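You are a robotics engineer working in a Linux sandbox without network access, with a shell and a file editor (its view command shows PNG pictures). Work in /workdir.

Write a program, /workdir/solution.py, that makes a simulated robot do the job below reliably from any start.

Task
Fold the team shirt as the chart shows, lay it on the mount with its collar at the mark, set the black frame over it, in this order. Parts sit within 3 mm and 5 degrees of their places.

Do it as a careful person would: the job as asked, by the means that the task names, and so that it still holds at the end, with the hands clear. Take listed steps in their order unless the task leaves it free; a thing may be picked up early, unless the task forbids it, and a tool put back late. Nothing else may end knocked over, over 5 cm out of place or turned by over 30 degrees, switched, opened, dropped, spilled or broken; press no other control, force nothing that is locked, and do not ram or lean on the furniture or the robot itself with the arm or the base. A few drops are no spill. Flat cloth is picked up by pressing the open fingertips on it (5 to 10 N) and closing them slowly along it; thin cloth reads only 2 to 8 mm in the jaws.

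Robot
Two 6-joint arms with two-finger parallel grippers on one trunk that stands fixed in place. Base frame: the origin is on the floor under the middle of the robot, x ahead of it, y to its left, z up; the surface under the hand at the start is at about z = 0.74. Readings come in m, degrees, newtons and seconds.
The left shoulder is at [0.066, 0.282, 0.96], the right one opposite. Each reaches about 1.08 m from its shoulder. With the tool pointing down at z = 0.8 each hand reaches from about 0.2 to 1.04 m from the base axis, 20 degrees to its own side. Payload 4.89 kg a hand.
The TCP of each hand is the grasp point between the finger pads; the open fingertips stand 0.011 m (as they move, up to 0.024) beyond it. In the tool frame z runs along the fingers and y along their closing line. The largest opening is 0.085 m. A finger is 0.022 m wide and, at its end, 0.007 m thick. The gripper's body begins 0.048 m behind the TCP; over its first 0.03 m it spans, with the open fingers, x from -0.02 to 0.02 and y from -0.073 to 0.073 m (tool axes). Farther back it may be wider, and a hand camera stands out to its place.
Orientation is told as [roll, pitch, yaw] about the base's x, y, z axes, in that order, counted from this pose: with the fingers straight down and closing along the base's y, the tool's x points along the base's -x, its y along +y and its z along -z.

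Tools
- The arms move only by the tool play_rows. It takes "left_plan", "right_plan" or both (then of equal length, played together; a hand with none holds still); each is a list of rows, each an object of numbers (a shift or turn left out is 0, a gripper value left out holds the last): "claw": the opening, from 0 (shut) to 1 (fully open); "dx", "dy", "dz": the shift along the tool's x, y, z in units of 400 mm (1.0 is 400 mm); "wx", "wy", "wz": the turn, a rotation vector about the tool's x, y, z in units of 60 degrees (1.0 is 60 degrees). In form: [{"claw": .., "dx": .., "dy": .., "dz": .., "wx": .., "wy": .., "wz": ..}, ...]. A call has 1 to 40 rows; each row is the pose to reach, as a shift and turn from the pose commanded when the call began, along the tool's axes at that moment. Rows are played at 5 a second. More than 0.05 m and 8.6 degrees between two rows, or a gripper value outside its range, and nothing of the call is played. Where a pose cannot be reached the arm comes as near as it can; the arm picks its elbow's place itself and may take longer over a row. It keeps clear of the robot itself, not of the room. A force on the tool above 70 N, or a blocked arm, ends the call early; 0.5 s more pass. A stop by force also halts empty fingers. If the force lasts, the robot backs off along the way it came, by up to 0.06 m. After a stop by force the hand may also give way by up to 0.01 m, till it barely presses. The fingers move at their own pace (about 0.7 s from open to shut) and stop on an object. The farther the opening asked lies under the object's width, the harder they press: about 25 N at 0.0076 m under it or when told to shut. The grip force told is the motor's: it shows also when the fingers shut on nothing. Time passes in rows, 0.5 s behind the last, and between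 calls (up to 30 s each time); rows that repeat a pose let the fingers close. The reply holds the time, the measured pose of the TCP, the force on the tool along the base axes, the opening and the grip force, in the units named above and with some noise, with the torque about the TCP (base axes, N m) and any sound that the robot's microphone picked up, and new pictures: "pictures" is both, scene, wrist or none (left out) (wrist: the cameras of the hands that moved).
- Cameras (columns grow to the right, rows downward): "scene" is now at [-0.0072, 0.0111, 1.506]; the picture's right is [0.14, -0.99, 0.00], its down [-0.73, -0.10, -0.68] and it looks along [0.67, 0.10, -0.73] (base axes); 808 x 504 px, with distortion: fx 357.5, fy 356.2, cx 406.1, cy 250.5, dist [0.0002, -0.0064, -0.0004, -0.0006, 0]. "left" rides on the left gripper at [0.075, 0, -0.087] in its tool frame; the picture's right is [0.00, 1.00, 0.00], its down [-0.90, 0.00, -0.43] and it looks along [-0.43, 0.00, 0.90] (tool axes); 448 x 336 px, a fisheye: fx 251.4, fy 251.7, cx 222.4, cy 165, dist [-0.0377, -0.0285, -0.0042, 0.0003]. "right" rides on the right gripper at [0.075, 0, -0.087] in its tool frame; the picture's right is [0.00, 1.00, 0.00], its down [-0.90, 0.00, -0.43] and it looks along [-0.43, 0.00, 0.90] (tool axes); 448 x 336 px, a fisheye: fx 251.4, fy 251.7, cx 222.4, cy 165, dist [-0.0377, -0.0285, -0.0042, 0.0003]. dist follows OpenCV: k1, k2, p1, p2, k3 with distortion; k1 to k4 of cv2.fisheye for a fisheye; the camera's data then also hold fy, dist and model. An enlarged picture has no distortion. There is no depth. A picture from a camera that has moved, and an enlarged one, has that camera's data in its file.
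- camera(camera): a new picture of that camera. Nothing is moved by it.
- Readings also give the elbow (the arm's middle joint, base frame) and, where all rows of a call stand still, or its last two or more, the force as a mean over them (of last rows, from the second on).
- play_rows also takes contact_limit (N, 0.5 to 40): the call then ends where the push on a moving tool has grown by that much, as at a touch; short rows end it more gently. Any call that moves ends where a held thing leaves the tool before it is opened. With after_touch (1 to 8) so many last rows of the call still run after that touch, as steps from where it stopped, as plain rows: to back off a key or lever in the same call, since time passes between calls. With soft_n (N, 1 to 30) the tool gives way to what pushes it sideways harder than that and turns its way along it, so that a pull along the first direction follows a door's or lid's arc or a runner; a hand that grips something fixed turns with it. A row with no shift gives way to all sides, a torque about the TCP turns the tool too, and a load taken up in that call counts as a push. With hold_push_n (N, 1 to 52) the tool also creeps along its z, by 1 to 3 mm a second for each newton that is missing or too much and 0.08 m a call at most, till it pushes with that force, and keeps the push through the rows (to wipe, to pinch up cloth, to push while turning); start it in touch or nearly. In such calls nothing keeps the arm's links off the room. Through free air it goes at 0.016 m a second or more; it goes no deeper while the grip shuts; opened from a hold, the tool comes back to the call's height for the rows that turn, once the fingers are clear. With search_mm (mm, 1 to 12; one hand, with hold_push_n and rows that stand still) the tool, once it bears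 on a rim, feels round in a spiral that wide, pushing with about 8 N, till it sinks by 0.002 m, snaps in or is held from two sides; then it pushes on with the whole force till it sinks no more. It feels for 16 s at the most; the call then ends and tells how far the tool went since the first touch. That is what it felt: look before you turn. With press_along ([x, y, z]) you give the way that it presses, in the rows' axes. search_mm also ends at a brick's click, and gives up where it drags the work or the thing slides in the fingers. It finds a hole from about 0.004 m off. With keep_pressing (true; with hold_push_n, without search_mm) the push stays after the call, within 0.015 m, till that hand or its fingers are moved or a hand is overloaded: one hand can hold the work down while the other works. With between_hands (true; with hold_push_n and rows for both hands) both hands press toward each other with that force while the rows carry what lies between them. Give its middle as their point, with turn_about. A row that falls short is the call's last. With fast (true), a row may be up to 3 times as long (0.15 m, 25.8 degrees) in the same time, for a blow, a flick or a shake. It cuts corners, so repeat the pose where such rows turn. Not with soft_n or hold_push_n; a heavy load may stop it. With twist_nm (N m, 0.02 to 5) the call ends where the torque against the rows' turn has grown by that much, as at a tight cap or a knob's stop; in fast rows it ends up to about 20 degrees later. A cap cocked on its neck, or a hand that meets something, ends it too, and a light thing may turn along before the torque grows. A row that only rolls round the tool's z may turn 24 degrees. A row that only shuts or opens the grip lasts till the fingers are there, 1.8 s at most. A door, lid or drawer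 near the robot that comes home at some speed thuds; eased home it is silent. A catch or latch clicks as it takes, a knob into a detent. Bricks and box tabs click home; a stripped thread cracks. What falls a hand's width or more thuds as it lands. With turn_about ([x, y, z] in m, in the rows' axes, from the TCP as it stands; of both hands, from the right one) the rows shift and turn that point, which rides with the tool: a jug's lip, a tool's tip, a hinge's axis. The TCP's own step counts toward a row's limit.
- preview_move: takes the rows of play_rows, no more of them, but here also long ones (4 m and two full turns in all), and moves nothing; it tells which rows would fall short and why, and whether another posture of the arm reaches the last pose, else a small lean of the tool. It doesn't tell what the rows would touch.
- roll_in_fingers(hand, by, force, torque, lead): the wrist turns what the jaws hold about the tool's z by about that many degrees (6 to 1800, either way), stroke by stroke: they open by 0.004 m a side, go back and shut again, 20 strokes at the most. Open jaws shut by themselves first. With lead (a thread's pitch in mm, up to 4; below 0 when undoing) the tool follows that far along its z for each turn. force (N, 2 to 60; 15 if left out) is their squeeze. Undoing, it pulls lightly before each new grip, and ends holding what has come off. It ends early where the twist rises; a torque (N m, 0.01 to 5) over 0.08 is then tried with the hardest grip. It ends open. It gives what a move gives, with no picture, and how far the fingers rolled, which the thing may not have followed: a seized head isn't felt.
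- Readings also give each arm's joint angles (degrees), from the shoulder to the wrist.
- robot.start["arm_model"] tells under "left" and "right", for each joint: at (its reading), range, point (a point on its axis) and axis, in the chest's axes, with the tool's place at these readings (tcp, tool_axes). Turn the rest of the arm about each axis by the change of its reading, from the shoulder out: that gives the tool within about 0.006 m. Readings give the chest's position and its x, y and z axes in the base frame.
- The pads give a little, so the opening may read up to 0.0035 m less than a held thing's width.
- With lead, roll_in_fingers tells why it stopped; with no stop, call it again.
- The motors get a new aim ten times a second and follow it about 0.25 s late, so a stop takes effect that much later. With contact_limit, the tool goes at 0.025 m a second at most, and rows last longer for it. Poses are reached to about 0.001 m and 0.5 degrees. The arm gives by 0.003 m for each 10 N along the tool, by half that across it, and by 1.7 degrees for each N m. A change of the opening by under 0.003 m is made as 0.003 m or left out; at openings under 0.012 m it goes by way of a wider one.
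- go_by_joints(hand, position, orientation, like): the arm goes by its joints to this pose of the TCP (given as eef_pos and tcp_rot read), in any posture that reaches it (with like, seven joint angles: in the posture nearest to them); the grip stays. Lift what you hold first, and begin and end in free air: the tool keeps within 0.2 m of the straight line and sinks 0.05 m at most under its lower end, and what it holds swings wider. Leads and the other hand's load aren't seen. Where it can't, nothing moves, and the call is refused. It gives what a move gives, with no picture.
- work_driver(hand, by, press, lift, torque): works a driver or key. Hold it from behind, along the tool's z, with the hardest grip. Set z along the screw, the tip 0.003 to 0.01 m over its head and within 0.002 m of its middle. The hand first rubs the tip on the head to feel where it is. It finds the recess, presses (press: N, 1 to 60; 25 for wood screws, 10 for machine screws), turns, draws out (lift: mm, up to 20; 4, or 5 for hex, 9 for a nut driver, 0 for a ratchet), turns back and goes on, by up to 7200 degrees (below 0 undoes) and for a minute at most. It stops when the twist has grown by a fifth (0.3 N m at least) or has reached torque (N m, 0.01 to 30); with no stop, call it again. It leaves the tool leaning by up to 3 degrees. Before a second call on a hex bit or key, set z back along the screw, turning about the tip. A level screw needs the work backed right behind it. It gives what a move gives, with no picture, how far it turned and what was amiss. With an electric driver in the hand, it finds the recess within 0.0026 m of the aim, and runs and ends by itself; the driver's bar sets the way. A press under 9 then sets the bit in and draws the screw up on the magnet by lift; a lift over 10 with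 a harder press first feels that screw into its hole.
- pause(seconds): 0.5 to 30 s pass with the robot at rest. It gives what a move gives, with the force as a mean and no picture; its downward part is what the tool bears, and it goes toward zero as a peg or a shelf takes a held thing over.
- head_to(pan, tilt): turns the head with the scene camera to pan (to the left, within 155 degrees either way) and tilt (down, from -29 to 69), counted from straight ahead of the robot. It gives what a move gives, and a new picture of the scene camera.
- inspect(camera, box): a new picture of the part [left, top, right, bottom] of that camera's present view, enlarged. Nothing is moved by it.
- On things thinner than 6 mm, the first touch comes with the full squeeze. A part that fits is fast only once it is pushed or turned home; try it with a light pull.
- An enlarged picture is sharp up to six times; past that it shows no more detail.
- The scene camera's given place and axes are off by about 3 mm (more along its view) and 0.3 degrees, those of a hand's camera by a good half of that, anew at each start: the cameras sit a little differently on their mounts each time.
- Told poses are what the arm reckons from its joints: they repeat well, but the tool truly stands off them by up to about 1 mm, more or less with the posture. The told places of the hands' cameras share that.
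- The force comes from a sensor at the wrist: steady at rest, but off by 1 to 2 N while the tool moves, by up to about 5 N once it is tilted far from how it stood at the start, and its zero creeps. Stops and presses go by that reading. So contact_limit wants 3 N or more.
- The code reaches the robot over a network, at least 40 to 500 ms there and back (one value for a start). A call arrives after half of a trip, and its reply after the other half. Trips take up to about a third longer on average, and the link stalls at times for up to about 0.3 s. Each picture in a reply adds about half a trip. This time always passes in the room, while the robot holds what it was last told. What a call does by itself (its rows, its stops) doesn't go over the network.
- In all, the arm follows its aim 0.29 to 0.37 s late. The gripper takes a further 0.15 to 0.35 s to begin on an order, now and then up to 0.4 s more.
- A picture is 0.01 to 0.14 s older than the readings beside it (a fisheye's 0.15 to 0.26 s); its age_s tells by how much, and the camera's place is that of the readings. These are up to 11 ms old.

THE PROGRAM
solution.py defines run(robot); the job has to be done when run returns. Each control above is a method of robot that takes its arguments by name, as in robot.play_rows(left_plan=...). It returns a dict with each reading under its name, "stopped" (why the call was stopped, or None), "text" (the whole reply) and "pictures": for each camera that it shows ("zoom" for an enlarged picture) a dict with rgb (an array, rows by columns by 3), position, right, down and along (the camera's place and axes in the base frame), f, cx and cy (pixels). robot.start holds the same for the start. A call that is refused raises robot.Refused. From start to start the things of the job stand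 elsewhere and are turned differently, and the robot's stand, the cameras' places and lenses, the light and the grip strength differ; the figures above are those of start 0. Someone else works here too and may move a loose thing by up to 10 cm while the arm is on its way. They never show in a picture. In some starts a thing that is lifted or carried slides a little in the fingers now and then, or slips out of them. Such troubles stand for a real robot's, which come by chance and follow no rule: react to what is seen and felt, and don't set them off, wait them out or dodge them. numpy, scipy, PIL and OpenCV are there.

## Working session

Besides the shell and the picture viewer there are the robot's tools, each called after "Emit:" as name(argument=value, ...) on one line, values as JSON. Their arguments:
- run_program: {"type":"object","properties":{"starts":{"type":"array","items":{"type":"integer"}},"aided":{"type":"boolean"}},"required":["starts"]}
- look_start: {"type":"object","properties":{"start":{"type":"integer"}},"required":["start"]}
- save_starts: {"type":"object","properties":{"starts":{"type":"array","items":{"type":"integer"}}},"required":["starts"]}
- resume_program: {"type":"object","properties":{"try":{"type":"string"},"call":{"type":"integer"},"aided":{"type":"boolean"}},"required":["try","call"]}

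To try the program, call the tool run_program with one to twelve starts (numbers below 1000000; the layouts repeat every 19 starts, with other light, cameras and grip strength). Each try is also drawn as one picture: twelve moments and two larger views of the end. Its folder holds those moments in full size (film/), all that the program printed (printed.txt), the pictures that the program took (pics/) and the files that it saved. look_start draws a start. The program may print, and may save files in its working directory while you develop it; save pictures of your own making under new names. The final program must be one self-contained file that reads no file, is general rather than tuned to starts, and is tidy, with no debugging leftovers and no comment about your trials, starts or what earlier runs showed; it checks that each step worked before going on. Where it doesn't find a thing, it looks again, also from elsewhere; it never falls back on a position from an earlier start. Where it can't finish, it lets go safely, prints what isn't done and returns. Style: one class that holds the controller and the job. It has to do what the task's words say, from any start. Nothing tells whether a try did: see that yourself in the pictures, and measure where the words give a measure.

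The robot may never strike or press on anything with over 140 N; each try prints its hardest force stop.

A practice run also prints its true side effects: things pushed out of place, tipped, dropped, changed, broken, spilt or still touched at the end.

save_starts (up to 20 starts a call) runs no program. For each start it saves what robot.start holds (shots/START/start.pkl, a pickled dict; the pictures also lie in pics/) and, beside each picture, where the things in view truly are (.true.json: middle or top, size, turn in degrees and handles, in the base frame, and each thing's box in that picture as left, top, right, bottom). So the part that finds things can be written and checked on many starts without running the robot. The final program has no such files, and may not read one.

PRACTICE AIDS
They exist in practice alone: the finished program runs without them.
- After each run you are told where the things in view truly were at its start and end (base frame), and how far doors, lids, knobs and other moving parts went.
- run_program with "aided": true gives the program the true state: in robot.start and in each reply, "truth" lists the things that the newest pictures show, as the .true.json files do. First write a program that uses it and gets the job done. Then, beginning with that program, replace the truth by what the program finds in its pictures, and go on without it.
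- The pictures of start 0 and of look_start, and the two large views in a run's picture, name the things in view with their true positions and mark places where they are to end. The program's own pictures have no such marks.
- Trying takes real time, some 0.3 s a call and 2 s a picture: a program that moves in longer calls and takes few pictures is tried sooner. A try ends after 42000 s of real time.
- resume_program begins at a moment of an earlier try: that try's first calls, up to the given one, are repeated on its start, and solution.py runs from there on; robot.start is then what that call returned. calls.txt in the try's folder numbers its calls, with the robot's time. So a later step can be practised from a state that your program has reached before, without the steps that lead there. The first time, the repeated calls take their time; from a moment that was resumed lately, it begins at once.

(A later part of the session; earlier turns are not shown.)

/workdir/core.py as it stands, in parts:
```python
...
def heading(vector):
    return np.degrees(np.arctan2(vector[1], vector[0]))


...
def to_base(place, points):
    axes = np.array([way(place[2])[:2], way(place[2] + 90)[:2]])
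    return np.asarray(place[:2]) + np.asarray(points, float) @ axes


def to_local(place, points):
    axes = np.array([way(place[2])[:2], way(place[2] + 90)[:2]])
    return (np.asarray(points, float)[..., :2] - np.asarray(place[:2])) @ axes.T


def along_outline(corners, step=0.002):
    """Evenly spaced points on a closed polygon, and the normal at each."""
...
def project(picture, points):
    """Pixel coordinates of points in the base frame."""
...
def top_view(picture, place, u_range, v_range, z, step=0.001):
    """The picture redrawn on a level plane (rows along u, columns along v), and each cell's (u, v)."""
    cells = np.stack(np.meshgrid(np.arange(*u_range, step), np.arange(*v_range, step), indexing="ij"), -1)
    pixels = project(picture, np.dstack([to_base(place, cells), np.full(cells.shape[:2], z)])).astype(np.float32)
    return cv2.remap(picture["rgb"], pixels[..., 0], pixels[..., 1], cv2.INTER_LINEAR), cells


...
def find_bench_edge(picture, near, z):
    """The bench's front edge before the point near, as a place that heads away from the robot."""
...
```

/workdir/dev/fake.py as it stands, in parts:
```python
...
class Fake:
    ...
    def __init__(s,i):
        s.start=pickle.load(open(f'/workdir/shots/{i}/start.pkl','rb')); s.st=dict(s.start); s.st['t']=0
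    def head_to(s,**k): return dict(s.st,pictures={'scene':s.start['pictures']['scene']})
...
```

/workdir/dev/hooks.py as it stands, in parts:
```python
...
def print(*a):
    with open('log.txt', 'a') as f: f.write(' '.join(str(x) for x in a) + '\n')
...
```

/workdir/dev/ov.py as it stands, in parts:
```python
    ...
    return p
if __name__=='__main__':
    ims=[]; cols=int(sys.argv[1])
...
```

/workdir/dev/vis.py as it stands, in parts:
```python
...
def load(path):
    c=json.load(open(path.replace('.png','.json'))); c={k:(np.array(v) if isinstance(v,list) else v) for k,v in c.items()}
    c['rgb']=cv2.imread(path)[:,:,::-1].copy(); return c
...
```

```bash
cd /workdir && for s in 0 19 22 47 51 44; do echo $s; grep TRUTH runs/011_start$s/log.txt | cut -c1-260; done; python3 dev/ov.py 5 11:0:1 11:0:2 11:0:3 11:0:4 11:0:4 11:19:2 11:19:3 11:19:4 11:19:5 11:22:5 11:47:2 11:47:3 11:47:4 11:47:5 11:51:5
```

```text
0
   TRUTH {'centre':[0.732,0.012,0.742],'top_z':0.748,'own_corners':[[0.499,0.178,0.742],[0.5,-0.155,0.742],[0.847,-0.24,0.743],[0.845,0.265,0.743]],'lies_open':1.0,'neck':[0.934,0.013,0.742]}
   TRUTH {'centre':[0.675,0.004,0.744],'top_z':0.762,'own_corners':[[0.899,0.157,0.758],[0.888,-0.158,0.755],[0.538,-0.159,0.76],[0.545,0.13,0.75]],'lies_open':0.95,'neck':[0.476,0.016,0.742]}
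   TRUTH {'centre':[0.672,-0.017,0.746],'top_z':0.767,'own_corners':[[0.887,-0.007,0.767],[0.887,-0.15,0.755],[0.537,-0.152,0.76],[0.534,0.059,0.745]],'lies_open':0.71,'neck':[0.475,0.025,0.742]}
   TRUTH {'centre':[0.674,0.0,0.748],'top_z':0.78,'own_corners':[[0.887,-0.015,0.765],[0.901,-0.055,0.757],[0.553,0.032,0.759],[0.534,0.049,0.745]],'lies_open':0.51,'neck':[0.476,0.014,0.742]}
   TRUTH {'centre':[0.591,0.009,0.756],'top_z':0.794,'own_corners':[[0.545,0.035,0.755],[0.481,-0.018,0.753],[0.551,0.026,0.758],[0.535,0.045,0.745]],'lies_open':0.27,'neck':[0.479,0.008,0.742]}
19
   TRUTH {'centre':[0.732,0.012,0.742],'top_z':0.748,'own_corners':[[0.499,0.178,0.742],[0.5,-0.155,0.742],[0.847,-0.24,0.743],[0.845,0.265,0.743]],'lies_open':1.0,'neck':[0.934,0.013,0.742]}
   TRUTH {'centre':[0.688,0.012,0.743],'top_z':0.766,'own_corners':[[0.927,0.157,0.752],[0.893,-0.158,0.756],[0.558,-0.158,0.762],[0.571,0.197,0.76]],'lies_open':0.98,'neck':[0.488,0.028,0.742]}
   TRUTH {'centre':[0.688,0.009,0.744],'top_z':0.763,'own_corners':[[0.926,0.158,0.752],[0.892,-0.158,0.756],[0.551,-0.117,0.753],[0.573,0.103,0.747]],'lies_open':0.93,'neck':[0.488,0.027,0.742]}
   TRUTH {'centre':[0.689,-0.005,0.745],'top_z':0.77,'own_corners':[[0.917,0.026,0.756],[0.898,-0.145,0.756],[0.555,-0.111,0.753],[0.555,0.08,0.745]],'lies_open':0.73,'neck':[0.492,0.033,0.742]}
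   TRUTH {'centre':[0.692,0.015,0.748],'top_z':0.781,'own_corners':[[0.918,0.012,0.755],[0.905,-0.03,0.764],[0.558,0.034,0.761],[0.557,0.073,0.745]],'lies_open':0.51,'neck':[0.493,0.025,0.742]}
   TRUTH {'centre':[0.608,0.022,0.754],'top_z':0.783,'own_corners':[[0.508,0.039,0.744],[0.51,-0.021,0.748],[0.564,0.032,0.759],[0.565,0.075,0.745]],'lies_open':0.25,'neck':[0.501,0.027,0.742]}
22
   TRUTH {'centre':[0.712,0.017,0.742],'top_z':0.748,'own_corners':[[0.481,0.186,0.742],[0.478,-0.147,0.742],[0.824,-0.236,0.743],[0.829,0.268,0.743]],'lies_open':1.0,'neck':[0.914,0.015,0.742]}
   TRUTH {'centre':[0.664,0.016,0.743],'top_z':0.764,'own_corners':[[0.9,0.154,0.756],[0.867,-0.159,0.757],[0.532,-0.15,0.763],[0.551,0.205,0.759]],'lies_open':0.98,'neck':[0.465,0.037,0.742]}
   TRUTH {'centre':[0.664,0.015,0.744],'top_z':0.762,'own_corners':[[0.899,0.155,0.756],[0.866,-0.159,0.757],[0.531,-0.083,0.749],[0.55,0.126,0.747]],'lies_open':0.91,'neck':[0.464,0.036,0.742]}
   TRUTH {'centre':[0.663,-0.002,0.746],'top_z':0.763,'own_corners':[[0.882,0.005,0.759],[0.87,-0.15,0.757],[0.532,-0.081,0.75],[0.534,0.099,0.748]],'lies_open':0.72,'neck':[0.467,0.042,0.742]}
   TRUTH {'centre':[0.663,0.011,0.747],'top_z':0.771,'own_corners':[[0.881,-0.002,0.755],[0.886,-0.041,0.757],[0.521,-0.028,0.746],[0.532,0.09,0.749]],'lies_open':0.53,'neck':[0.465,0.032,0.742]}
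   TRUTH {'centre':[0.571,0.021,0.752],'top_z':0.774,'own_corners':[[0.456,0.04,0.742],[0.448,-0.002,0.743],[0.529,-0.029,0.745],[0.538,0.087,0.746]],'lies_open':0.28,'neck':[0.474,0.029,0.742]}
47
   TRUTH {'centre':[0.755,0.017,0.742],'top_z':0.748,'own_corners':[[0.525,0.185,0.742],[0.522,-0.148,0.742],[0.868,-0.236,0.743],[0.872,0.268,0.743]],'lies_open':1.0,'neck':[0.958,0.015,0.742]}
   TRUTH {'centre':[0.703,0.013,0.743],'top_z':0.765,'own_corners':[[0.944,0.158,0.748],[0.909,-0.158,0.757],[0.573,-0.158,0.763],[0.596,0.202,0.763]],'lies_open':0.99,'neck':[0.503,0.027,0.742]}
   TRUTH {'centre':[0.698,0.012,0.745],'top_z':0.774,'own_corners':[[0.931,0.16,0.747],[0.9,-0.158,0.757],[0.575,-0.08,0.774],[0.579,0.121,0.764]],'lies_open':0.86,'neck':[0.502,0.022,0.742]}
   TRUTH {'centre':[0.698,-0.011,0.746],'top_z':0.776,'own_corners':[[0.92,0.004,0.753],[0.911,-0.146,0.757],[0.573,-0.101,0.768],[0.571,0.016,0.747]],'lies_open':0.68,'neck':[0.501,0.022,0.742]}
   TRUTH {'centre':[0.7,0.0,0.748],'top_z':0.782,'own_corners':[[0.922,-0.005,0.752],[0.924,-0.06,0.758],[0.57,-0.02,0.759],[0.572,0.017,0.747]],'lies_open':0.55,'neck':[0.502,0.024,0.742]}
   TRUTH {'centre':[0.602,0.005,0.753],'top_z':0.776,'own_corners':[[0.487,0.028,0.742],[0.479,-0.048,0.742],[0.571,-0.023,0.746],[0.577,0.015,0.745]],'lies_open':0.29,'neck':[0.508,0.019,0.742]}
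51
   TRUTH {'centre':[0.692,-0.099,0.742],'top_z':0.748,'own_corners':[[0.446,0.047,0.742],[0.475,-0.285,0.742],[0.828,-0.341,0.743],[0.784,0.162,0.743]],'lies_open':1.0,'neck':[0.894,-0.082,0.742]}
   TRUTH {'centre':[0.641,-0.096,0.743],'top_z':0.769,'own_corners':[[0.869,0.067,0.753],[0.861,-0.251,0.757],[0.523,-0.277,0.763],[0.519,0.084,0.764]],'lies_open':0.99,'neck':[0.44,-0.097,0.742]}
   TRUTH {'centre':[0.633,-0.098,0.746],'top_z':0.771,'own_corners':[[0.853,0.068,0.753],[0.847,-0.252,0.757],[0.513,-0.181,0.765],[0.501,-0.006,0.753]],'lies_open':0.82,'neck':[0.445,-0.109,0.742]}
   TRUTH {'centre':[0.634,-0.105,0.748],'top_z':0.772,'own_corners':[[0.849,-0.062,0.759],[0.854,-0.242,0.757],[0.512,-0.195,0.762],[0.493,-0.039,0.752]],'lies_open':0.7,'neck':[0.445,-0.108,0.742]}
   TRUTH {'centre':[0.636,-0.088,0.748],'top_z':0.782,'own_corners':[[0.85,-0.069,0.753],[0.857,-0.109,0.755],[0.498,-0.118,0.751],[0.495,-0.038,0.752]],'lies_open':0.54,'neck':[0.447,-0.106,0.742]}
   TRUTH {'centre':[0.545,-0.087,0.752],'top_z':0.779,'own_corners':[[0.439,-0.069,0.746],[0.433,-0.116,0.742],[0.504,-0.12,0.746],[0.502,-0.028,0.746]],'lies_open':0.3,'neck':[0.45,-0.097,0.742]}
44
   TRUTH {'centre':[0.722,0.048,0.742],'top_z':0.748,'own_corners':[[0.475,0.191,0.742],[0.507,-0.14,0.742],[0.86,-0.193,0.743],[0.812,0.31,0.743]],'lies_open':1.0,'neck':[0.924,0.067,0.742]}
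   TRUTH {'centre':[0.666,0.016,0.743],'top_z':0.766,'own_corners':[[0.886,0.186,0.751],[0.894,-0.135,0.756],[0.554,-0.168,0.762],[0.542,0.191,0.762]],'lies_open':0.99,'neck':[0.465,0.009,0.742]}
   TRUTH {'centre':[0.659,0.013,0.745],'top_z':0.77,'own_corners':[[0.872,0.187,0.75],[0.883,-0.137,0.756],[0.54,-0.111,0.766],[0.538,0.115,0.77]],'lies_open':0.86,'neck':[0.468,-0.007,0.742]}
   TRUTH {'centre':[0.66,-0.009,0.747],'top_z':0.783,'own_corners':[[0.88,0.035,0.75],[0.888,-0.127,0.756],[0.542,-0.113,0.766],[0.531,0.025,0.75]],'lies_open':0.67,'neck':[0.467,-0.009,0.742]}
   TRUTH {'centre':[0.662,0.002,0.748],'top_z':0.784,'own_corners':[[0.883,0.028,0.75],[0.887,-0.031,0.754],[0.527,-0.039,0.753],[0.531,0.025,0.75]],'lies_open':0.52,'neck':[0.467,-0.01,0.742]}
   TRUTH {'centre':[0.562,-0.004,0.753],'top_z':0.778,'own_corners':[[0.451,0.0,0.742],[0.445,-0.052,0.739],[0.532,-0.05,0.745],[0.532,0.029,0.745]],'lies_open':0.3,'neck':[0.471,-0.002,0.742]}
```

View /tmp/m.png

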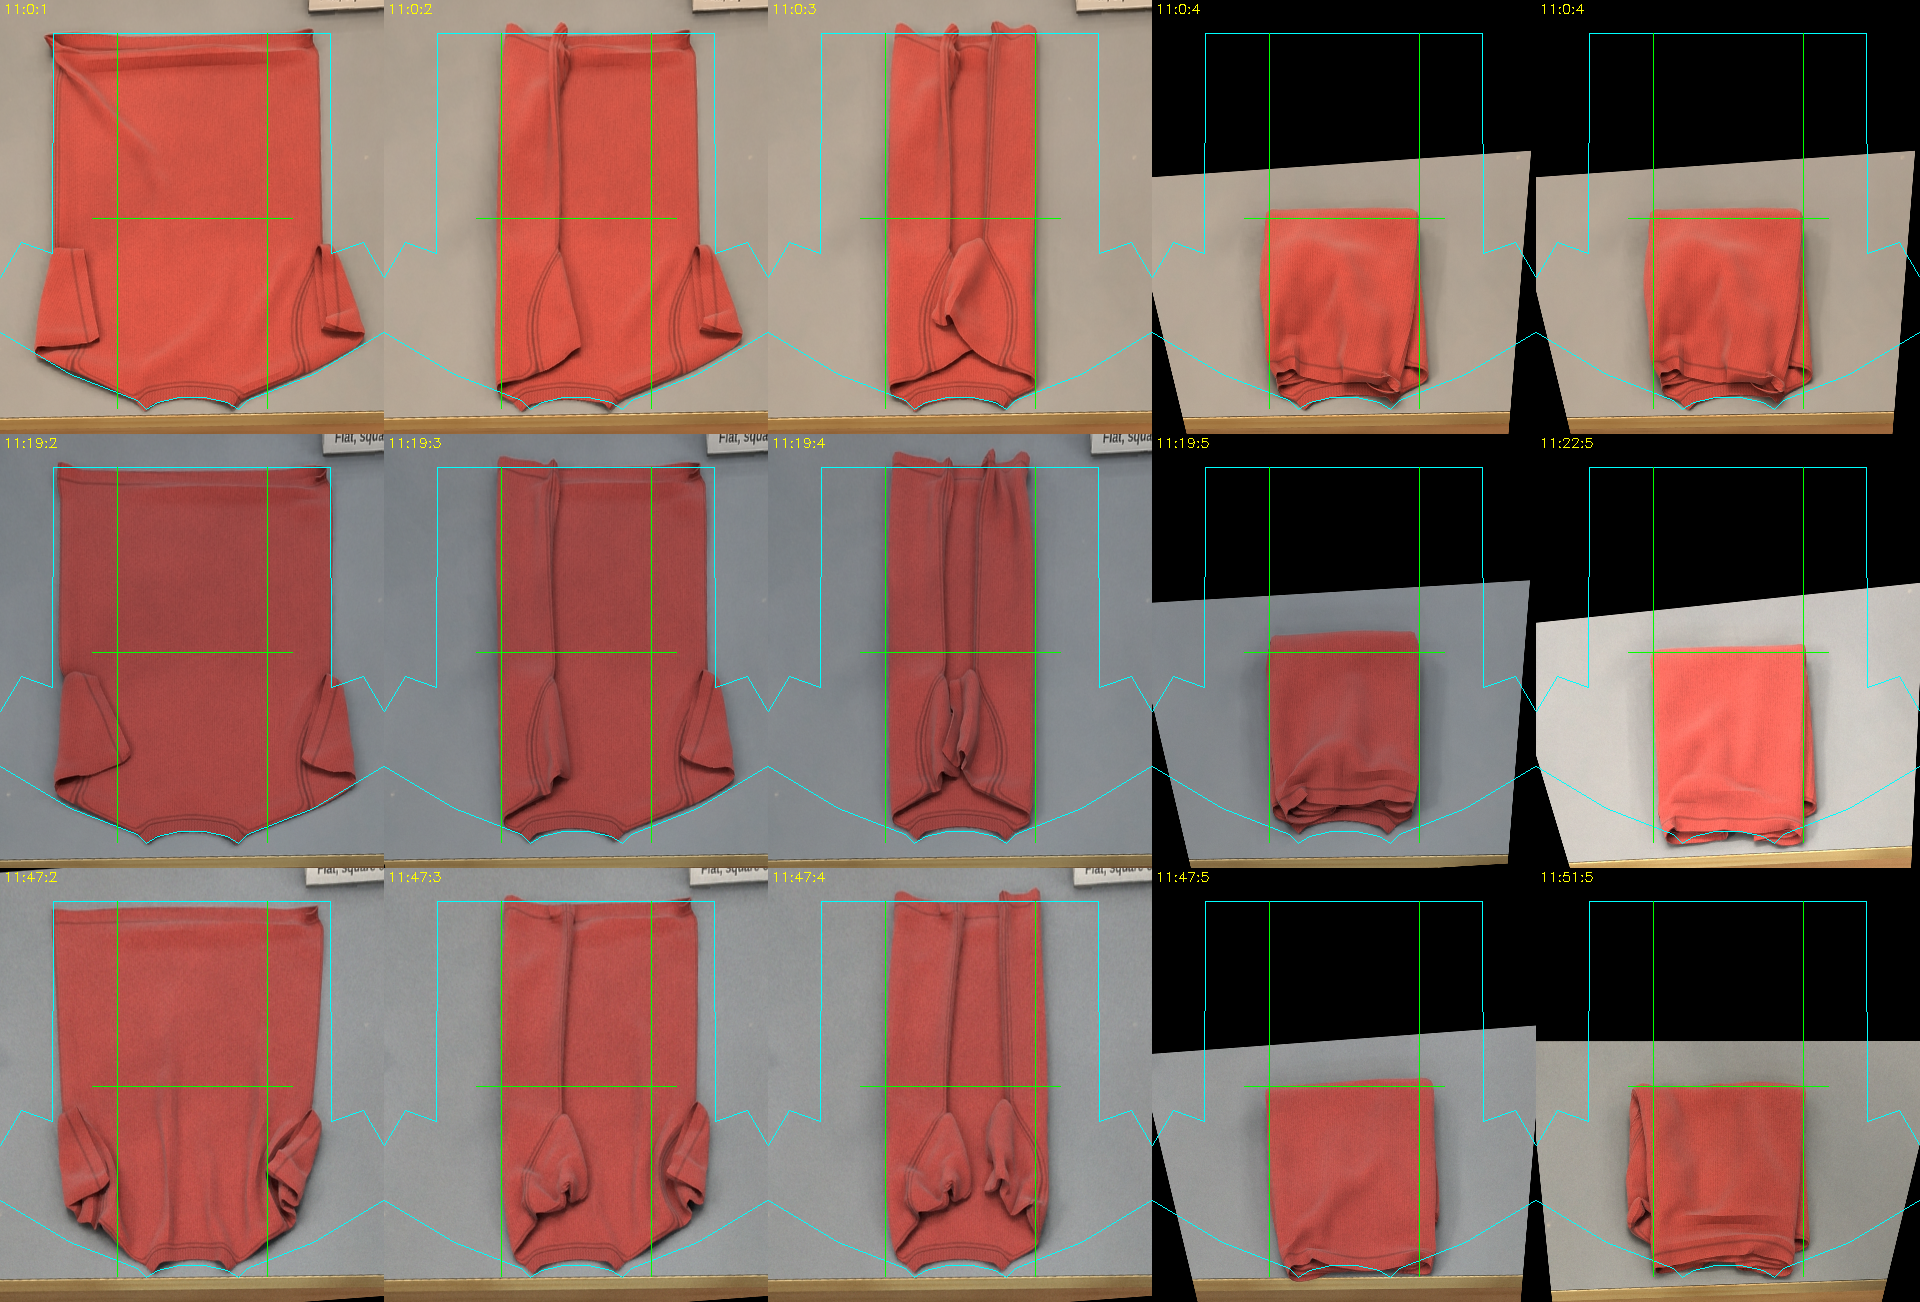

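```bash
cd /workdir && for s in 57 74 11; do echo $s; grep -v TRUTH runs/011_start$s/log.txt | tail -22| cut -c1-330; done; python3 dev/ov.py 3 11:57:1 11:73:1 11:74:1 11:57:2 11:73:2 11:74:2
```

```text
57
  File "solution.py", line 557, in run
    try: dev(robot)
         ~~~^^^^^^^
  File "solution.py", line 569, in dev
    j.fold_hem(j.fold_sides())
               ~~~~~~~~~~~~^^
  File "solution.py", line 506, in fold_sides
    self.fold_side(side, outline, crease)
    ~~~~~~~~~~~~~~^^^^^^^^^^^^^^^^^^^^^^^
  File "solution.py", line 499, in fold_side
    self.fold_over(spots, crease, dict.fromkeys(HANDS, self.bench[2] + 180), 0.002, 0.6,
    ~~~~~~~~~~~~~~^^^^^^^^^^^^^^^^^^^^^^^^^^^^^^^^^^^^^^^^^^^^^^^^^^^^^^^^^^^^^^^^^^^^^^
                   {far: 0.014, near: 0.015 if side > 0 else 0.026})
                   ^^^^^^^^^^^^^^^^^^^^^^^^^^^^^^^^^^^^^^^^^^^^^^^^^
  File "solution.py", line 483, in fold_over
    taken = self.pinch({hand: (*spots[hand], angles[hand][0]) for hand in spots}, height)
  File "solution.py", line 395, in pinch
    self.travel({hand: within_reach(hand, pose_at(np.r_[spot, self.table + 0.055], angles))}, PINCH_OPENING)
    ~~~~~~~~~~~^^^^^^^^^^^^^^^^^^^^^^^^^^^^^^^^^^^^^^^^^^^^^^^^^^^^^^^^^^^^^^^^^^^^^^^^^^^^^^^^^^^^^^^^^^^^^
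  File "solution.py", line 346, in travel
    raise RuntimeError("an arm did not get to its place")
RuntimeError: an arm did not get to its place
74
  File "solution.py", line 557, in run
    try: dev(robot)
         ~~~^^^^^^^
  File "solution.py", line 569, in dev
    j.fold_hem(j.fold_sides())
               ~~~~~~~~~~~~^^
  File "solution.py", line 506, in fold_sides
    self.fold_side(side, outline, crease)
    ~~~~~~~~~~~~~~^^^^^^^^^^^^^^^^^^^^^^^
  File "solution.py", line 499, in fold_side
    self.fold_over(spots, crease, dict.fromkeys(HANDS, self.bench[2] + 180), 0.002, 0.6,
    ~~~~~~~~~~~~~~^^^^^^^^^^^^^^^^^^^^^^^^^^^^^^^^^^^^^^^^^^^^^^^^^^^^^^^^^^^^^^^^^^^^^^
                   {far: 0.014, near: 0.015 if side > 0 else 0.026})
                   ^^^^^^^^^^^^^^^^^^^^^^^^^^^^^^^^^^^^^^^^^^^^^^^^^
  File "solution.py", line 483, in fold_over
    taken = self.pinch({hand: (*spots[hand], angles[hand][0]) for hand in spots}, height)
  File "solution.py", line 395, in pinch
    self.travel({hand: within_reach(hand, pose_at(np.r_[spot, self.table + 0.055], angles))}, PINCH_OPENING)
    ~~~~~~~~~~~^^^^^^^^^^^^^^^^^^^^^^^^^^^^^^^^^^^^^^^^^^^^^^^^^^^^^^^^^^^^^^^^^^^^^^^^^^^^^^^^^^^^^^^^^^^^^
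  File "solution.py", line 346, in travel
    raise RuntimeError("an arm did not get to its place")
RuntimeError: an arm did not get to its place
11
#14 inspect zoom<look_at_cloth<find_back t=None wall=368
#15 play_rows travel<pinch<fold_over t=42.4 wall=371 | l [0.6853,0.0415,0.8174] r[0.1,0.2,1.7] F[-0.1,-0.8,0.6] w0.028 g0.0
#16 play_rows travel<pinch<fold_over t=49.0 wall=375 | r [1.0255,-0.0563,0.8191] r[-0.1,39.9,173.2] F[0.1,0.5,0.1] w0.0284 g0.0
#17 play_rows grip<pinch<fold_over t=50.0 wall=377 | l [0.6856,0.0418,0.8174] r[0.1,0.2,1.7] F[-0.3,-0.3,0.3] w0.028 g0.1 | r [1.0255,-0.0568,0.8187] r[-0.1,39.9,173.2] F[0.1,0.5,-0.1] w0.0284 g0.1
Traceback (most recent call last):
  File "solution.py", line 557, in run
    try: dev(robot)
         ~~~^^^^^^^
  File "solution.py", line 569, in dev
    j.fold_hem(j.fold_sides())
               ~~~~~~~~~~~~^^
  File "solution.py", line 506, in fold_sides
    self.fold_side(side, outline, crease)
    ~~~~~~~~~~~~~~^^^^^^^^^^^^^^^^^^^^^^^
  File "solution.py", line 499, in fold_side
    self.fold_over(spots, crease, dict.fromkeys(HANDS, self.bench[2] + 180), 0.002, 0.6,
    ~~~~~~~~~~~~~~^^^^^^^^^^^^^^^^^^^^^^^^^^^^^^^^^^^^^^^^^^^^^^^^^^^^^^^^^^^^^^^^^^^^^^
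  File "solution.py", line 485, in fold_over
    raise RuntimeError("no hold on the cloth")
RuntimeError: no hold on the cloth
```

View /tmp/m.png

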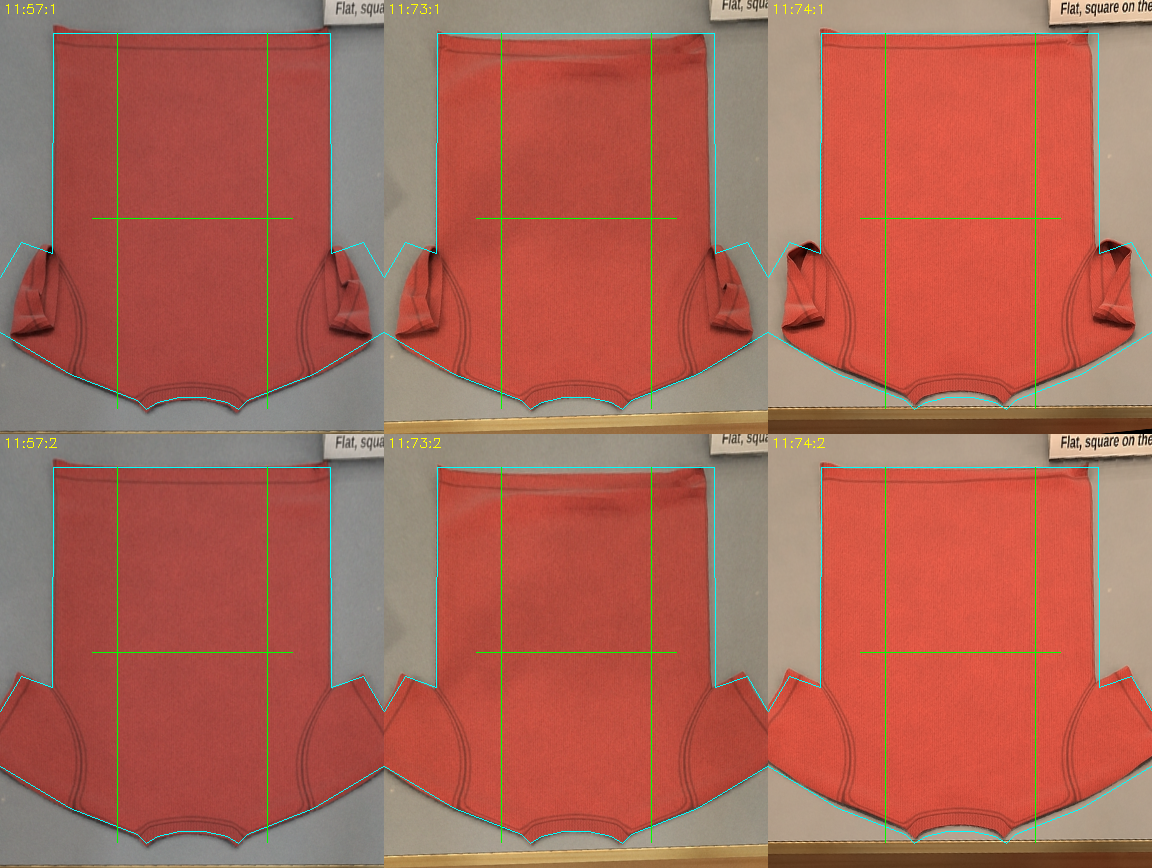

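```bash
cd /workdir
cat dev/t_lay.py | head -60; python3 -c "
import json,glob
print(open(glob.glob('/workdir/shots/0/pics/*scene.true.json')[0]).read()[:2500])"; ls shots/0 shots/0/pics
```

```text
import sys,pickle,json; sys.path.insert(0,'.')
from core import *
for i in range(19):
    s=pickle.load(open(f'shots/{i}/start.pkl','rb')); T={}
    for cam in ('left','right','scene'):
        for t in json.load(open(f'shots/{i}/pics/000_{cam}.true.json'))['things']: T[t['name']]=t
    t=T['red team shirt']; c=np.array(t['own_corners']); hem=(c[0]+c[1])/2; yaw=heading(np.array(t['neck'])-hem)
    e=find_bench_edge(s['pictures']['scene'],to_base((*hem[:2],yaw),(.22,0)),.74)
    def box(n):
        if n not in T: return None
        f=T[n]; return to_local(e,to_base((*f['centre'][:2],f['yaw']),np.array([[1,1],[1,-1],[-1,-1],[-1,1]])*np.array(f['size'][:2])/2))
    F=box('black box frame'); M=box('shirt mount')
    print(i,'edge',np.round(e,3),'shirtyaw',round(yaw,1),'frame v>',None if F is None else (round(F[:,1].min(),3),np.round(F.mean(0),2),T['black box frame']['yaw']),'mount v<',None if M is None else (round(M[:,1].max(),3),np.round(M.mean(0),2),T['shirt mount']['yaw'],T['shirt mount']['size']), [k for k in T if k not in('red team shirt','black box frame','shirt mount')])
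{"time_s": 0.0, "things": [{"name": "red team shirt", "centre": [0.732, 0.012, 0.742], "corners": [[0.847, -0.24, 0.743], [0.845, 0.265, 0.743], [0.499, 0.178, 0.742], [0.5, -0.155, 0.742]], "top_z": 0.748, "own_corners": [[0.499, 0.178, 0.742], [0.5, -0.155, 0.742], [0.847, -0.24, 0.743], [0.845, 0.265, 0.743]], "lies_open": 1.0, "neck": [0.934, 0.013, 0.742], "box": [362, 196, 527, 317]}, {"name": "black box frame", "centre": [0.742, 0.494, 0.78], "size": [0.252, 0.292, 0.08], "yaw": -162.0, "tilt": 0, "foot_top_z": [0.74, 0.82], "box": [220, 179, 334, 262]}, {"name": "shirt mount", "centre": [0.656, -0.415, 0.748], "size": [0.252, 0.292, 0.016], "yaw": -93.0, "tilt": 0, "foot_top_z": [0.74, 0.756], "box": [545, 235, 663, 335]}]}
shots/0:
pics
start.pkl

shots/0/pics:
000_left.json
000_left.png
000_left.true.json
000_right.json
000_right.png
000_right.true.json
000_scene.json
000_scene.png
000_scene.true.json
```

```bash
cd /workdir && python3 -c "
import pickle,json
s=pickle.load(open('shots/0/start.pkl','rb'))
print(s.keys()); print(json.dumps(s['arm_model'])[:2500])"; for s in 0 19 22 47 51 44; do grep 'grip<pinch' runs/011_start$s/log.txt | grep -v 'w0.02' | sed 's/.*t=\([0-9.]*\) /\1 /; s/wall=[0-9]*//; s/\[[^]]*\]//g' | tr '\n' ';'; echo; done
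```

```text
dict_keys(['stopped', 'text', 't', 'left_eef_pos', 'left_tcp_rot', 'left_contact_force', 'left_torque', 'left_gripper_width', 'left_grasp_force', 'left_joint angles', 'left_elbow', 'right_eef_pos', 'right_tcp_rot', 'right_contact_force', 'right_torque', 'right_gripper_width', 'right_grasp_force', 'right_joint angles', 'right_elbow', 'chest position', 'chest axes', 'head pan, tilt', 'pictures', 'arm_model'])
{"left": {"at": [-2.7, 1.79, 0.0, 105.07, 106.86, 89.99, -2.65], "range": [[-170.0, 170.0], [-95.0, 112.0], [0.0, 0.0], [2.0, 164.0], [-66.0, 273.0], [-170.0, 170.0], [-175.0, 175.0]], "point": [[0.06, 0.42, 0.0], [0.0665, 0.2822, 0.0], [0.0665, 0.2822, 0.0], [0.0736, 0.4136, 0.4248], [0.4484, 0.4313, 0.3111], [0.4543, 0.3044, 0.3111], [0.5542, 0.3091, 0.2111]], "axis": [[0.0, 0.0, -1.0], [-0.0471, 0.9989, 0.0], [0.0, 0.0, 0.0], [-0.0471, 0.9989, 0.0], [0.0471, -0.9989, 0.0], [0.9989, 0.0471, 0.0], [0.0, 0.0002, 1.0]], "slides": [false, false, false, false, false, false, false], "tcp": [0.5542, 0.3091, 0.0691], "tool_axes": [[-1.0, -0.0009, 0.0], [-0.0009, 1.0, -0.0002], [0.0, -0.0002, -1.0]]}, "right": {"at": [12.2, 12.84, 0.0, 100.39, 113.25, 89.98, 12.21], "range": [[-170.0, 170.0], [-95.0, 112.0], [0.0, 0.0], [2.0, 164.0], [-66.0, 273.0], [-170.0, 170.0], [-175.0, 175.0]], "point": [[0.06, -0.42, 0.0], [0.0308, -0.2851, 0.0], [0.0308, -0.2851, 0.0], [0.1508, -0.3932, 0.4144], [0.5029, -0.3171, 0.2597], [0.4761, -0.193, 0.2597], [0.5739, -0.1718, 0.1598]], "axis": [[0.0, 0.0, 1.0], [-0.2113, 0.9774, 0.0], [0.0, 0.0, 0.0], [-0.2113, 0.9774, 0.0], [0.2113, -0.9774, 0.0], [-0.9774, -0.2113, -0.0003], [0.0003, 0.0004, -1.0]], "slides": [false, false, false, false, false, false, false], "tcp": [0.5739, -0.1717, 0.0177], "tool_axes": [[-1.0, 0.0002, -0.0003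], [0.0002, 1.0, 0.0004], [0.0003, 0.0004, -1.0]]}}
20.3  | l  r F w0.0023 g24.8 | r  r F w0.0023 g24.5;51.1  | l  r F w0.0023 g16.4 | r  r F w0.004 g24.2;82.5  | l  r F w0.0053 g4.3 | r  r F w0.0048 g3.5;108.8  | l  r F w0.0027 g20.5 | r  r F w0.0017 g24.9;
21.7  | l  r F w0.0048 g14.3 | r  r F w0.0029 g24.0;70.1  | l  r F w0.0026 g23.5 | r  r F w0.0032 g23.9;99.1  | l  r F w0.0038 g23.1 | r  r F w0.0029 g23.9;126.8  | l  r F w0.0026 g24.0 | r  r F w0.0026 g23.8;
19.1  | l  r F w0.0022 g34.5 | r  r F w0.0025 g34.9;66.8  | l  r F w0.0025 g34.7 | r  r F w0.0047 g5.2;95.9  | l  r F w0.0047 g4.7 | r  r F w0.0047 g5.5;125.0  | l  r F w0.0058 g7.6 | r  r F w0.005 g5.6;
22.9  | l  r F w0.0043 g15.3 | r  r F w0.0029 g9.2;70.0  | l  r F w0.0029 g43.7 | r  r F w0.0032 g15.5;99.4  | l  r F w0.0032 g43.9 | r  r F w0.0032 g19.2;123.5  | l  r F w0.0032 g43.6 | r  r F w0.0022 g43.7;
21.3  | l  r F w0.0035 g29.8 | r  r F w0.0024 g29.9;67.0  | l  r F w0.0024 g29.5 | r  r F w0.0043 g29.5;97.8  | l  r F w0.0041 g29.8 | r  r F w0.0035 g9.9;124.1  | l  r F w0.0032 g29.6 | r  r F w0.0032 g29.9;
21.1  | l  r F w0.0024 g20.8 | r  r F w0.0028 g21.4;73.5  | l  r F w0.0036 g2.9 | r  r F w0.0044 g15.8;105.8  | l  r F w0.0048 g4.4 | r  r F w0.0052 g5.7;133.0  | l  r F w0.0036 g20.8 | r  r F w0.0044 g13.2;
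```

```bash
cd /workdir && cat > dev/lay.py <<'E'
import sys,pickle,json; sys.path.insert(0,'/workdir')
from core import *
def layout(i):
    s=pickle.load(open(f'/workdir/shots/{i}/start.pkl','rb')); T={}
    for cam in ('left','right','scene'):
        for t in json.load(open(f'/workdir/shots/{i}/pics/000_{cam}.true.json'))['things']: T[t['name']]=t
    t=T['red team shirt']; c=np.array(t['own_corners']); hem=(c[0]+c[1])/2; yaw=heading(np.array(t['neck'])-hem)
    e=find_bench_edge(s['pictures']['scene'],to_base((*hem[:2],yaw),(.22,0)),.74)
    pl=lambda n: np.array([*T[n]['centre'][:2],T[n]['yaw']]) if n in T else None
    return s,e,np.r_[hem[:2],yaw],pl('black box frame'),pl('shirt mount')
BOX=np.array([[1,1],[1,-1],[-1,-1],[-1,1]])*np.array([.126,.146])
if __name__=='__main__':
    L=[layout(i) for i in range(19)]
    pickle.dump([l[1:] for l in L],open('/workdir/dev/lay.pkl','wb'))
    ims=[]
    for i,(s,e,sh,F,M) in enumerate(L):
        v,_=top_view(s['pictures']['scene'],(0,0,0),(.35,1.2),(-.85,.85),.74,.0036); v=v[::-1,::-1,::-1].copy()
        px=lambda P:np.round(np.c_[(.85-P[:,1]),(1.2-P[:,0])]/.0036).astype(np.int32)
        for b in (F,M):
            if b is not None: cv2.polylines(v,[px(to_base(b,BOX))],True,(0,255,0),1)
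        cv2.line(v,(236,0),(236,240),(255,255,0),1)
        cv2.putText(v,str(i),(3,15),0,.6,(0,255,255),2); ims.append(v)
        f=to_local(e,along_outline(to_base(F,BOX))[0]) if F is not None else None; m=to_local(e,to_base(M,BOX)) if M is not None else None
        print(i,np.round(e,3),'frame v> %.3f, at u<.2: %.3f'%(f[:,1].min(),f[f[:,0]<.2,1].min()) if f is not None else None, np.round(F,2) if F is not None else None,'mount v< %.3f'%m[:,1].max() if m is not None else None,np.round(M,2) if M is not None else None)
    ims.append(ims[0]*0)
    cv2.imwrite('/tmp/m.png',np.vstack([np.hstack(ims[i:i+4]) for i in range(0,20,4)]))
E
python3 dev/lay.py
```

```text
0 [ 0.463  0.012 -2.811] frame v> 0.314, at u<.2: 0.314 [   0.74    0.49 -162.  ] mount v< -0.291 [  0.66  -0.42 -93.  ]
1 [ 0.508 -0.073 -5.179] frame v> 0.331, at u<.2: 0.331 [   0.78    0.41 -169.  ] mount v< -0.279 [  0.69  -0.5  -95.  ]
2 [ 0.498 -0.051 -0.252] frame v> 0.289, at u<.2: 0.289 [ 0.7   0.37 94.  ] mount v< -0.303 [  0.71  -0.48 -90.  ]
3 [ 0.443  0.017 -3.395] frame v> 0.302, at u<.2: 0.313 [ 0.7   0.44 83.  ] mount v< -0.287 [  0.63  -0.41 -94.  ]
4 [0.484 0.112 6.591] frame v> 0.271, at u<.2: 0.271 [  0.63   0.54 -80.  ] mount v< -0.332 [  0.75  -0.32 -83.  ]
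5 [0.491 0.082 0.891] frame v> 0.282, at u<.2: 0.301 [  0.74   0.56 -51.  ] mount v< -0.307 [  0.72  -0.35 -89.  ]
6 [0.449 0.046 2.462] frame v> 0.306, at u<.2: 0.306 [0.72 0.51 3.  ] mount v< -0.314 [  0.69  -0.38 -88.  ]
7 [0.45  0.109 6.398] frame v> 0.254, at u<.2: 0.292 [   0.6     0.57 -118.  ] mount v< -0.332 [  0.72  -0.32 -83.  ]
8 [0.484 0.128 5.385] frame v> 0.287, at u<.2: 0.288 [ 0.72  0.57 95.  ] mount v< -0.327 [  0.74  -0.3  -84.  ]
9 [ 0.485  0.018 -3.526] frame v> 0.294, at u<.2: 0.294 [ 0.72  0.49 34.  ] mount v< -0.287 [  0.68  -0.41 -93.  ]
10 [0.457 0.078 6.505] frame v> 0.251, at u<.2: 0.268 [  0.65   0.49 -89.  ] mount v< -0.327 [  0.73  -0.35 -83.  ]
11 [ 0.561 -0.197 -5.643] frame v> 0.318, at u<.2: 0.340 [  0.82   0.26 164.  ] None None
12 [ 0.567 -0.033  2.716] frame v> 0.307, at u<.2: 0.356 [  0.82   0.48 -50.  ] mount v< -0.279 [  0.81  -0.43 -87.  ]
13 [ 0.425 -0.1    2.159] frame v> 0.277, at u<.2: 0.326 [  0.66   0.37 154.  ] mount v< -0.313 [  0.65  -0.53 -88.  ]
14 [0.507 0.058 6.286] frame v> 0.254, at u<.2: 0.307 [  0.72   0.52 163.  ] mount v< -0.331 [  0.77  -0.37 -84.  ]
15 [0.56  0.132 6.481] frame v> 0.284, at u<.2: 0.284 [   0.69    0.6  -160.  ] None None
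16 [ 0.476 -0.005 -2.399] frame v> 0.282, at u<.2: 0.282 [ 0.72  0.46 29.  ] mount v< -0.292 [  0.68  -0.43 -92.  ]
17 [ 0.47  -0.05  -5.823] frame v> 0.385, at u<.2: 0.385 [  0.77   0.47 101.  ] mount v< -0.243 [  0.66  -0.44 -96.  ]
18 [ 0.511 -0.091  2.131] frame v> 0.303, at u<.2: 0.318 [  0.66   0.39 -14.  ] mount v< -0.290 [  0.74  -0.5  -88.  ]
```

View /tmp/m.png

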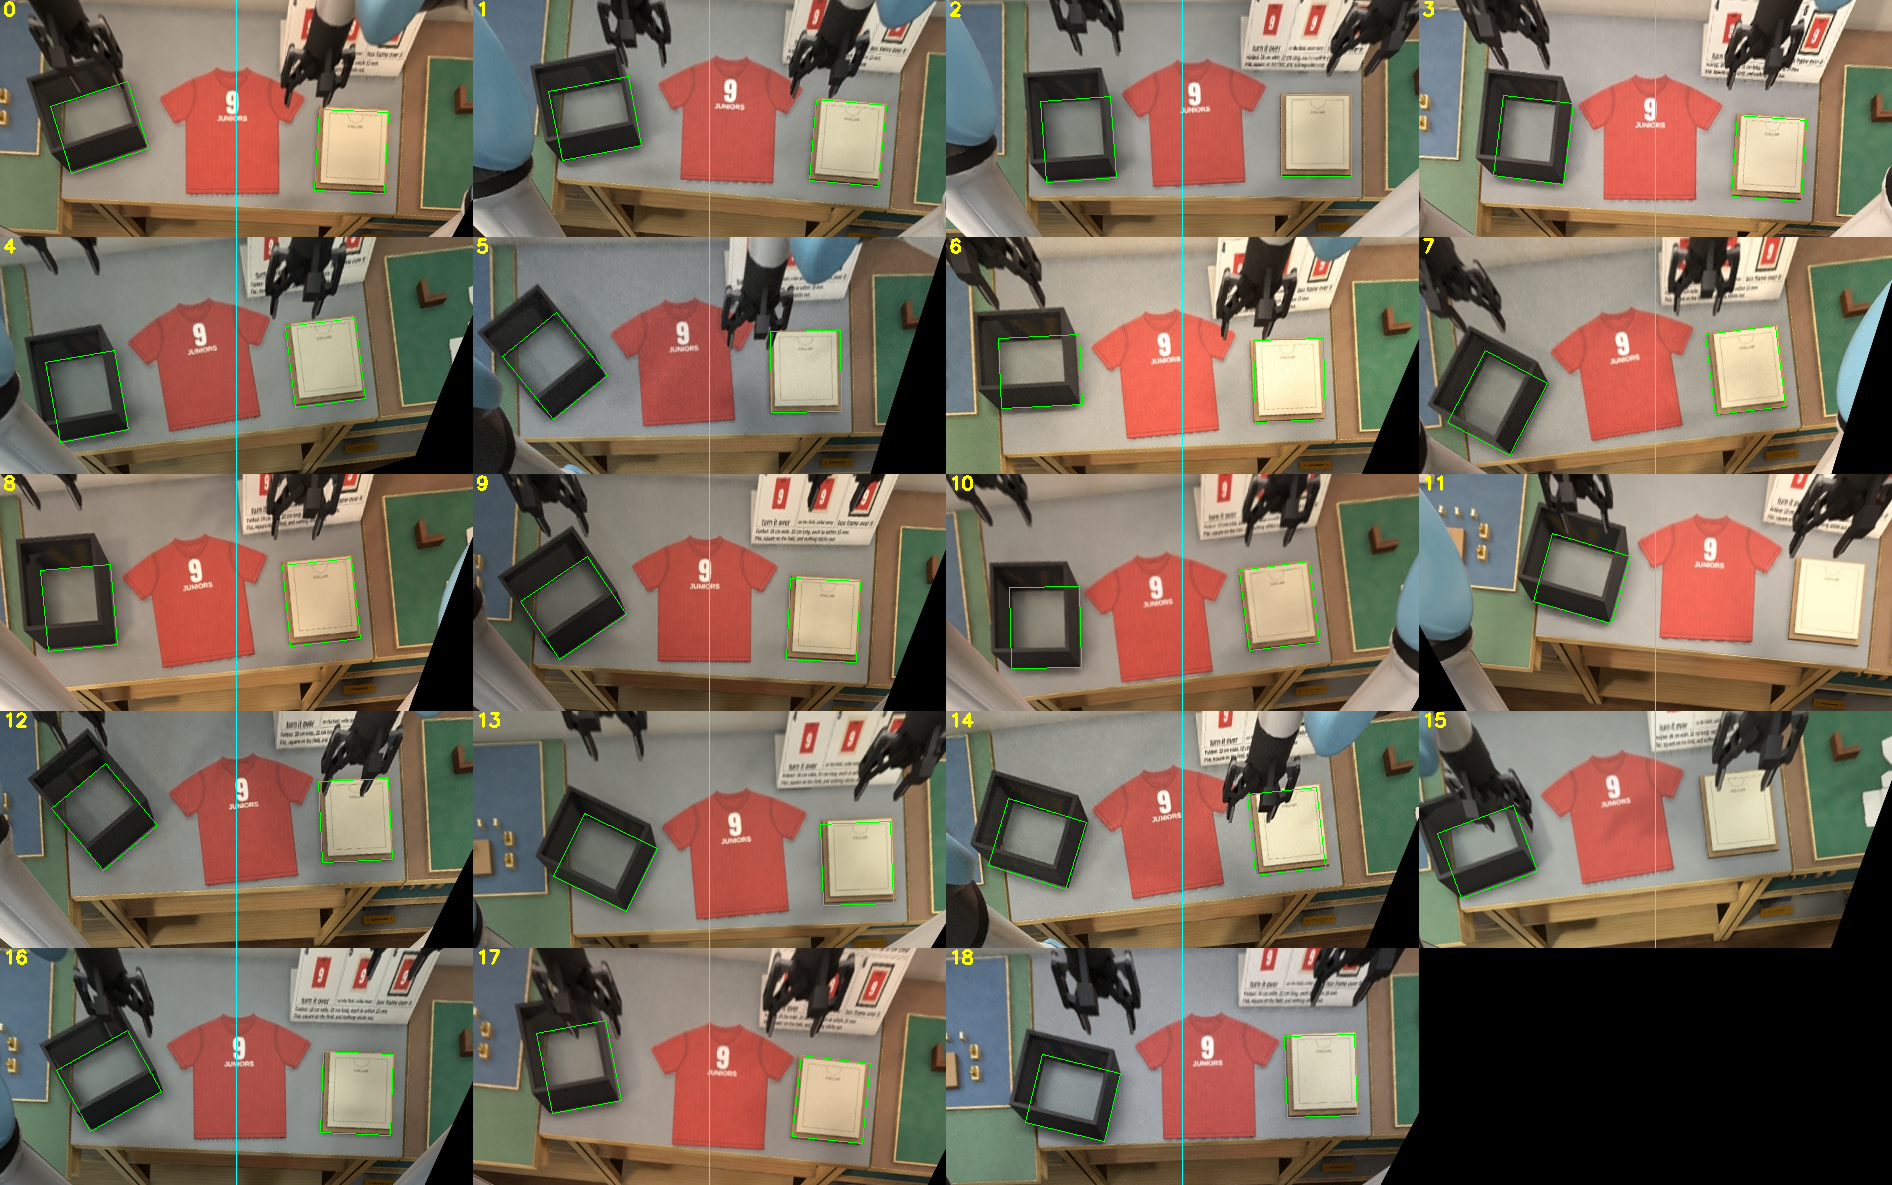

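```bash
cd /workdir && cat dev/vis.py | head -30; cat > dev/t_col.py <<'E'
import sys,pickle,glob; sys.path.insert(0,'/workdir'); sys.path.insert(0,'/workdir/dev')
from core import *
import vis
L=pickle.load(open('dev/lay.pkl','rb'))
L[11]=(*L[11][:3],np.array([.737,-.62,-95.6]))
for d in sorted(glob.glob('runs/009_*')+glob.glob('runs/011_*')):
    s=int(d.split('start')[1]); e,sh,F,M=L[s%19]
    if M is None: continue
    p=vis.load(sorted(glob.glob(d+'/pics/*scene.png'))[0])
    def col(pl,pts,z):
        px=np.round(project(p,np.c_[to_base(pl,pts),np.full(len(pts),z)])).astype(int); return np.median(p['rgb'][px[:,1],px[:,0]],0).astype(int)
    print(s,'board',col(M,[(0,0),(.05,0),(0,.03)],.756),'rim',col(M,[(.12,0),(.12,.02),(-.12,.02),(0,.14),(0,-.14)],.748),'table',col(e,[(.05,.24),(.04,-.22),(.1,.22)],.74),'frame',col(F,[(.12,0),(-.12,0),(0,.14),(0,-.14)],.82),'wall',col(F,[(.12,0),(-.12,0),(0,.14),(0,-.14)],.78))
E
python3 dev/t_col.py; python3 dev/mont.py 2 808 11:11:scene:0 11:15:scene:0 11:57:scene:0 11:22:scene:0
```

```text
import numpy as np, cv2, json
def load(path):
    c=json.load(open(path.replace('.png','.json'))); c={k:(np.array(v) if isinstance(v,list) else v) for k,v in c.items()}
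    c['rgb']=cv2.imread(path)[:,:,::-1].copy(); return c
def project(c,X):
    d=np.asarray(X,float)-c['position']; z=d@c['along']; x=d@c['right']/z; y=d@c['down']/z
    m=c.get('model'); r2=x*x+y*y
    if m=='fisheye':
        k=c['dist']; r=np.sqrt(r2)+1e-12; t=np.arctan(r); t2=t*t
        s=t*(1+t2*(k[0]+t2*(k[1]+t2*(k[2]+t2*k[3]))))/r; x,y=x*s,y*s
    elif m=='radial':
        k1,k2,p1,p2,k3=c['dist']; s=1+r2*(k1+r2*(k2+r2*k3))
        x,y=x*s+2*p1*x*y+p2*(r2+2*x*x),y*s+p1*(r2+2*y*y)+2*p2*x*y
    u=c['cx']+c['f']*x; v=c['cy']+c.get('fy',c['f'])*y
    return np.stack([np.where(z>0.01,u,-1e4),np.where(z>0.01,v,-1e4)],-1)
def ortho(c,o,yaw,ur,vr,z,res=0.001):
    """up = +u, left = +v"""
    U=np.array([np.cos(np.radians(yaw)),np.sin(np.radians(yaw)),0]); V=np.array([-U[1],U[0],0])
    u=np.arange(ur[1],ur[0],-res); v=np.arange(vr[1],vr[0],-res)
    X=np.array([o[0],o[1],z])+u[:,None,None]*U+v[None,:,None]*V
    m=project(c,X).astype(np.float32)
    return cv2.remap(c['rgb'],m[...,0],m[...,1],cv2.INTER_LINEAR)
def grid(im,ur,vr,res=0.001,step=0.05):
    im=im.copy()
    for u in np.arange(np.ceil(ur[0]/step)*step,ur[1],step):
        y=int(round((ur[1]-u)/res)); cv2.line(im,(0,y),(im.shape[1],y),(0,255,255),1); cv2.putText(im,f'{u:.2f}',(0,y-2),0,.35,(0,0,255))
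    for v in np.arange(np.ceil(vr[0]/step)*step,vr[1],step):
        x=int(round((vr[1]-v)/res)); cv2.line(im,(x,0),(x,im.shape[0]),(0,255,255),1); cv2.putText(im,f'{v:.2f}',(x+2,10),0,.35,(0,0,255))
    return im
0 board [232 202 160] rim [169 126  83] table [178 164 148] frame [52 46 40] wall [45 37 31]
12 board [194 183 154] rim [137 112  82] table [143 143 138] frame [44 44 40] wall [39 38 36]
13 board [214 202 168] rim [220 206 168] table [147 146 138] frame [48 47 44] wall [37 35 31]
22 board [250 232 198] rim [228 204 167] table [191 187 180] frame [75 71 69] wall [53 51 49]
25 board [216 201 160] rim [158 127  87] table [160 156 142] frame [70 68 60] wall [34 33 29]
30 board [229 214 186] rim [159 137 114] table [162 159 157] frame [54 50 49] wall [39 37 35]
39 board [224 213 186] rim [183 158 126] table [164 164 162] frame [47 45 44] wall [41 41 38]
47 board [230 223 193] rim [155 133 105] table [162 162 161] frame [77 84 74] wall [51 52 49]
54 board [206 191 159] rim [142 112  77] table [162 158 150] frame [65 62 58] wall [46 44 39]
59 board [217 204 167] rim [149 128  94] table [142 142 132] frame [51 48 44] wall [40 38 33]
62 board [208 196 170] rim [146 120  89] table [148 147 143] frame [45 43 42] wall [46 45 43]
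0 board [232 202 160] rim [169 126  83] table [178 164 148] frame [52 46 40] wall [45 37 31]
11 board [255 252 215] rim [202 172 139] table [203 192 179] frame [68 62 55] wall [49 43 36]
19 board [192 185 165] rim [185 170 144] table [133 137 140] frame [43 43 43] wall [36 36 34]
22 board [250 232 198] rim [228 204 167] table [191 187 180] frame [75 71 69] wall [53 51 49]
31 board [255 254 250] rim [255 254 233] table [221 222 207] frame [83 82 73] wall [74 70 64]
44 board [232 216 179] rim [156 135 112] table [168 164 155] frame [57 53 48] wall [44 40 35]
47 board [230 223 193] rim [155 133 105] table [162 162 161] frame [77 84 74] wall [51 52 49]
51 board [211 196 161] rim [163 137 101] table [155 152 141] frame [53 50 46] wall [33 30 26]
57 board [200 188 162] rim [145 116  83] table [121 121 119] frame [32 30 30] wall [37 35 34]
73 board [212 191 152] rim [146 113  79] table [153 144 127] frame [60 55 49] wall [53 50 41]
74 board [255 239 187] rim [198 155 115] table [191 170 148] frame [59 46 34] wall [49 41 35]
```

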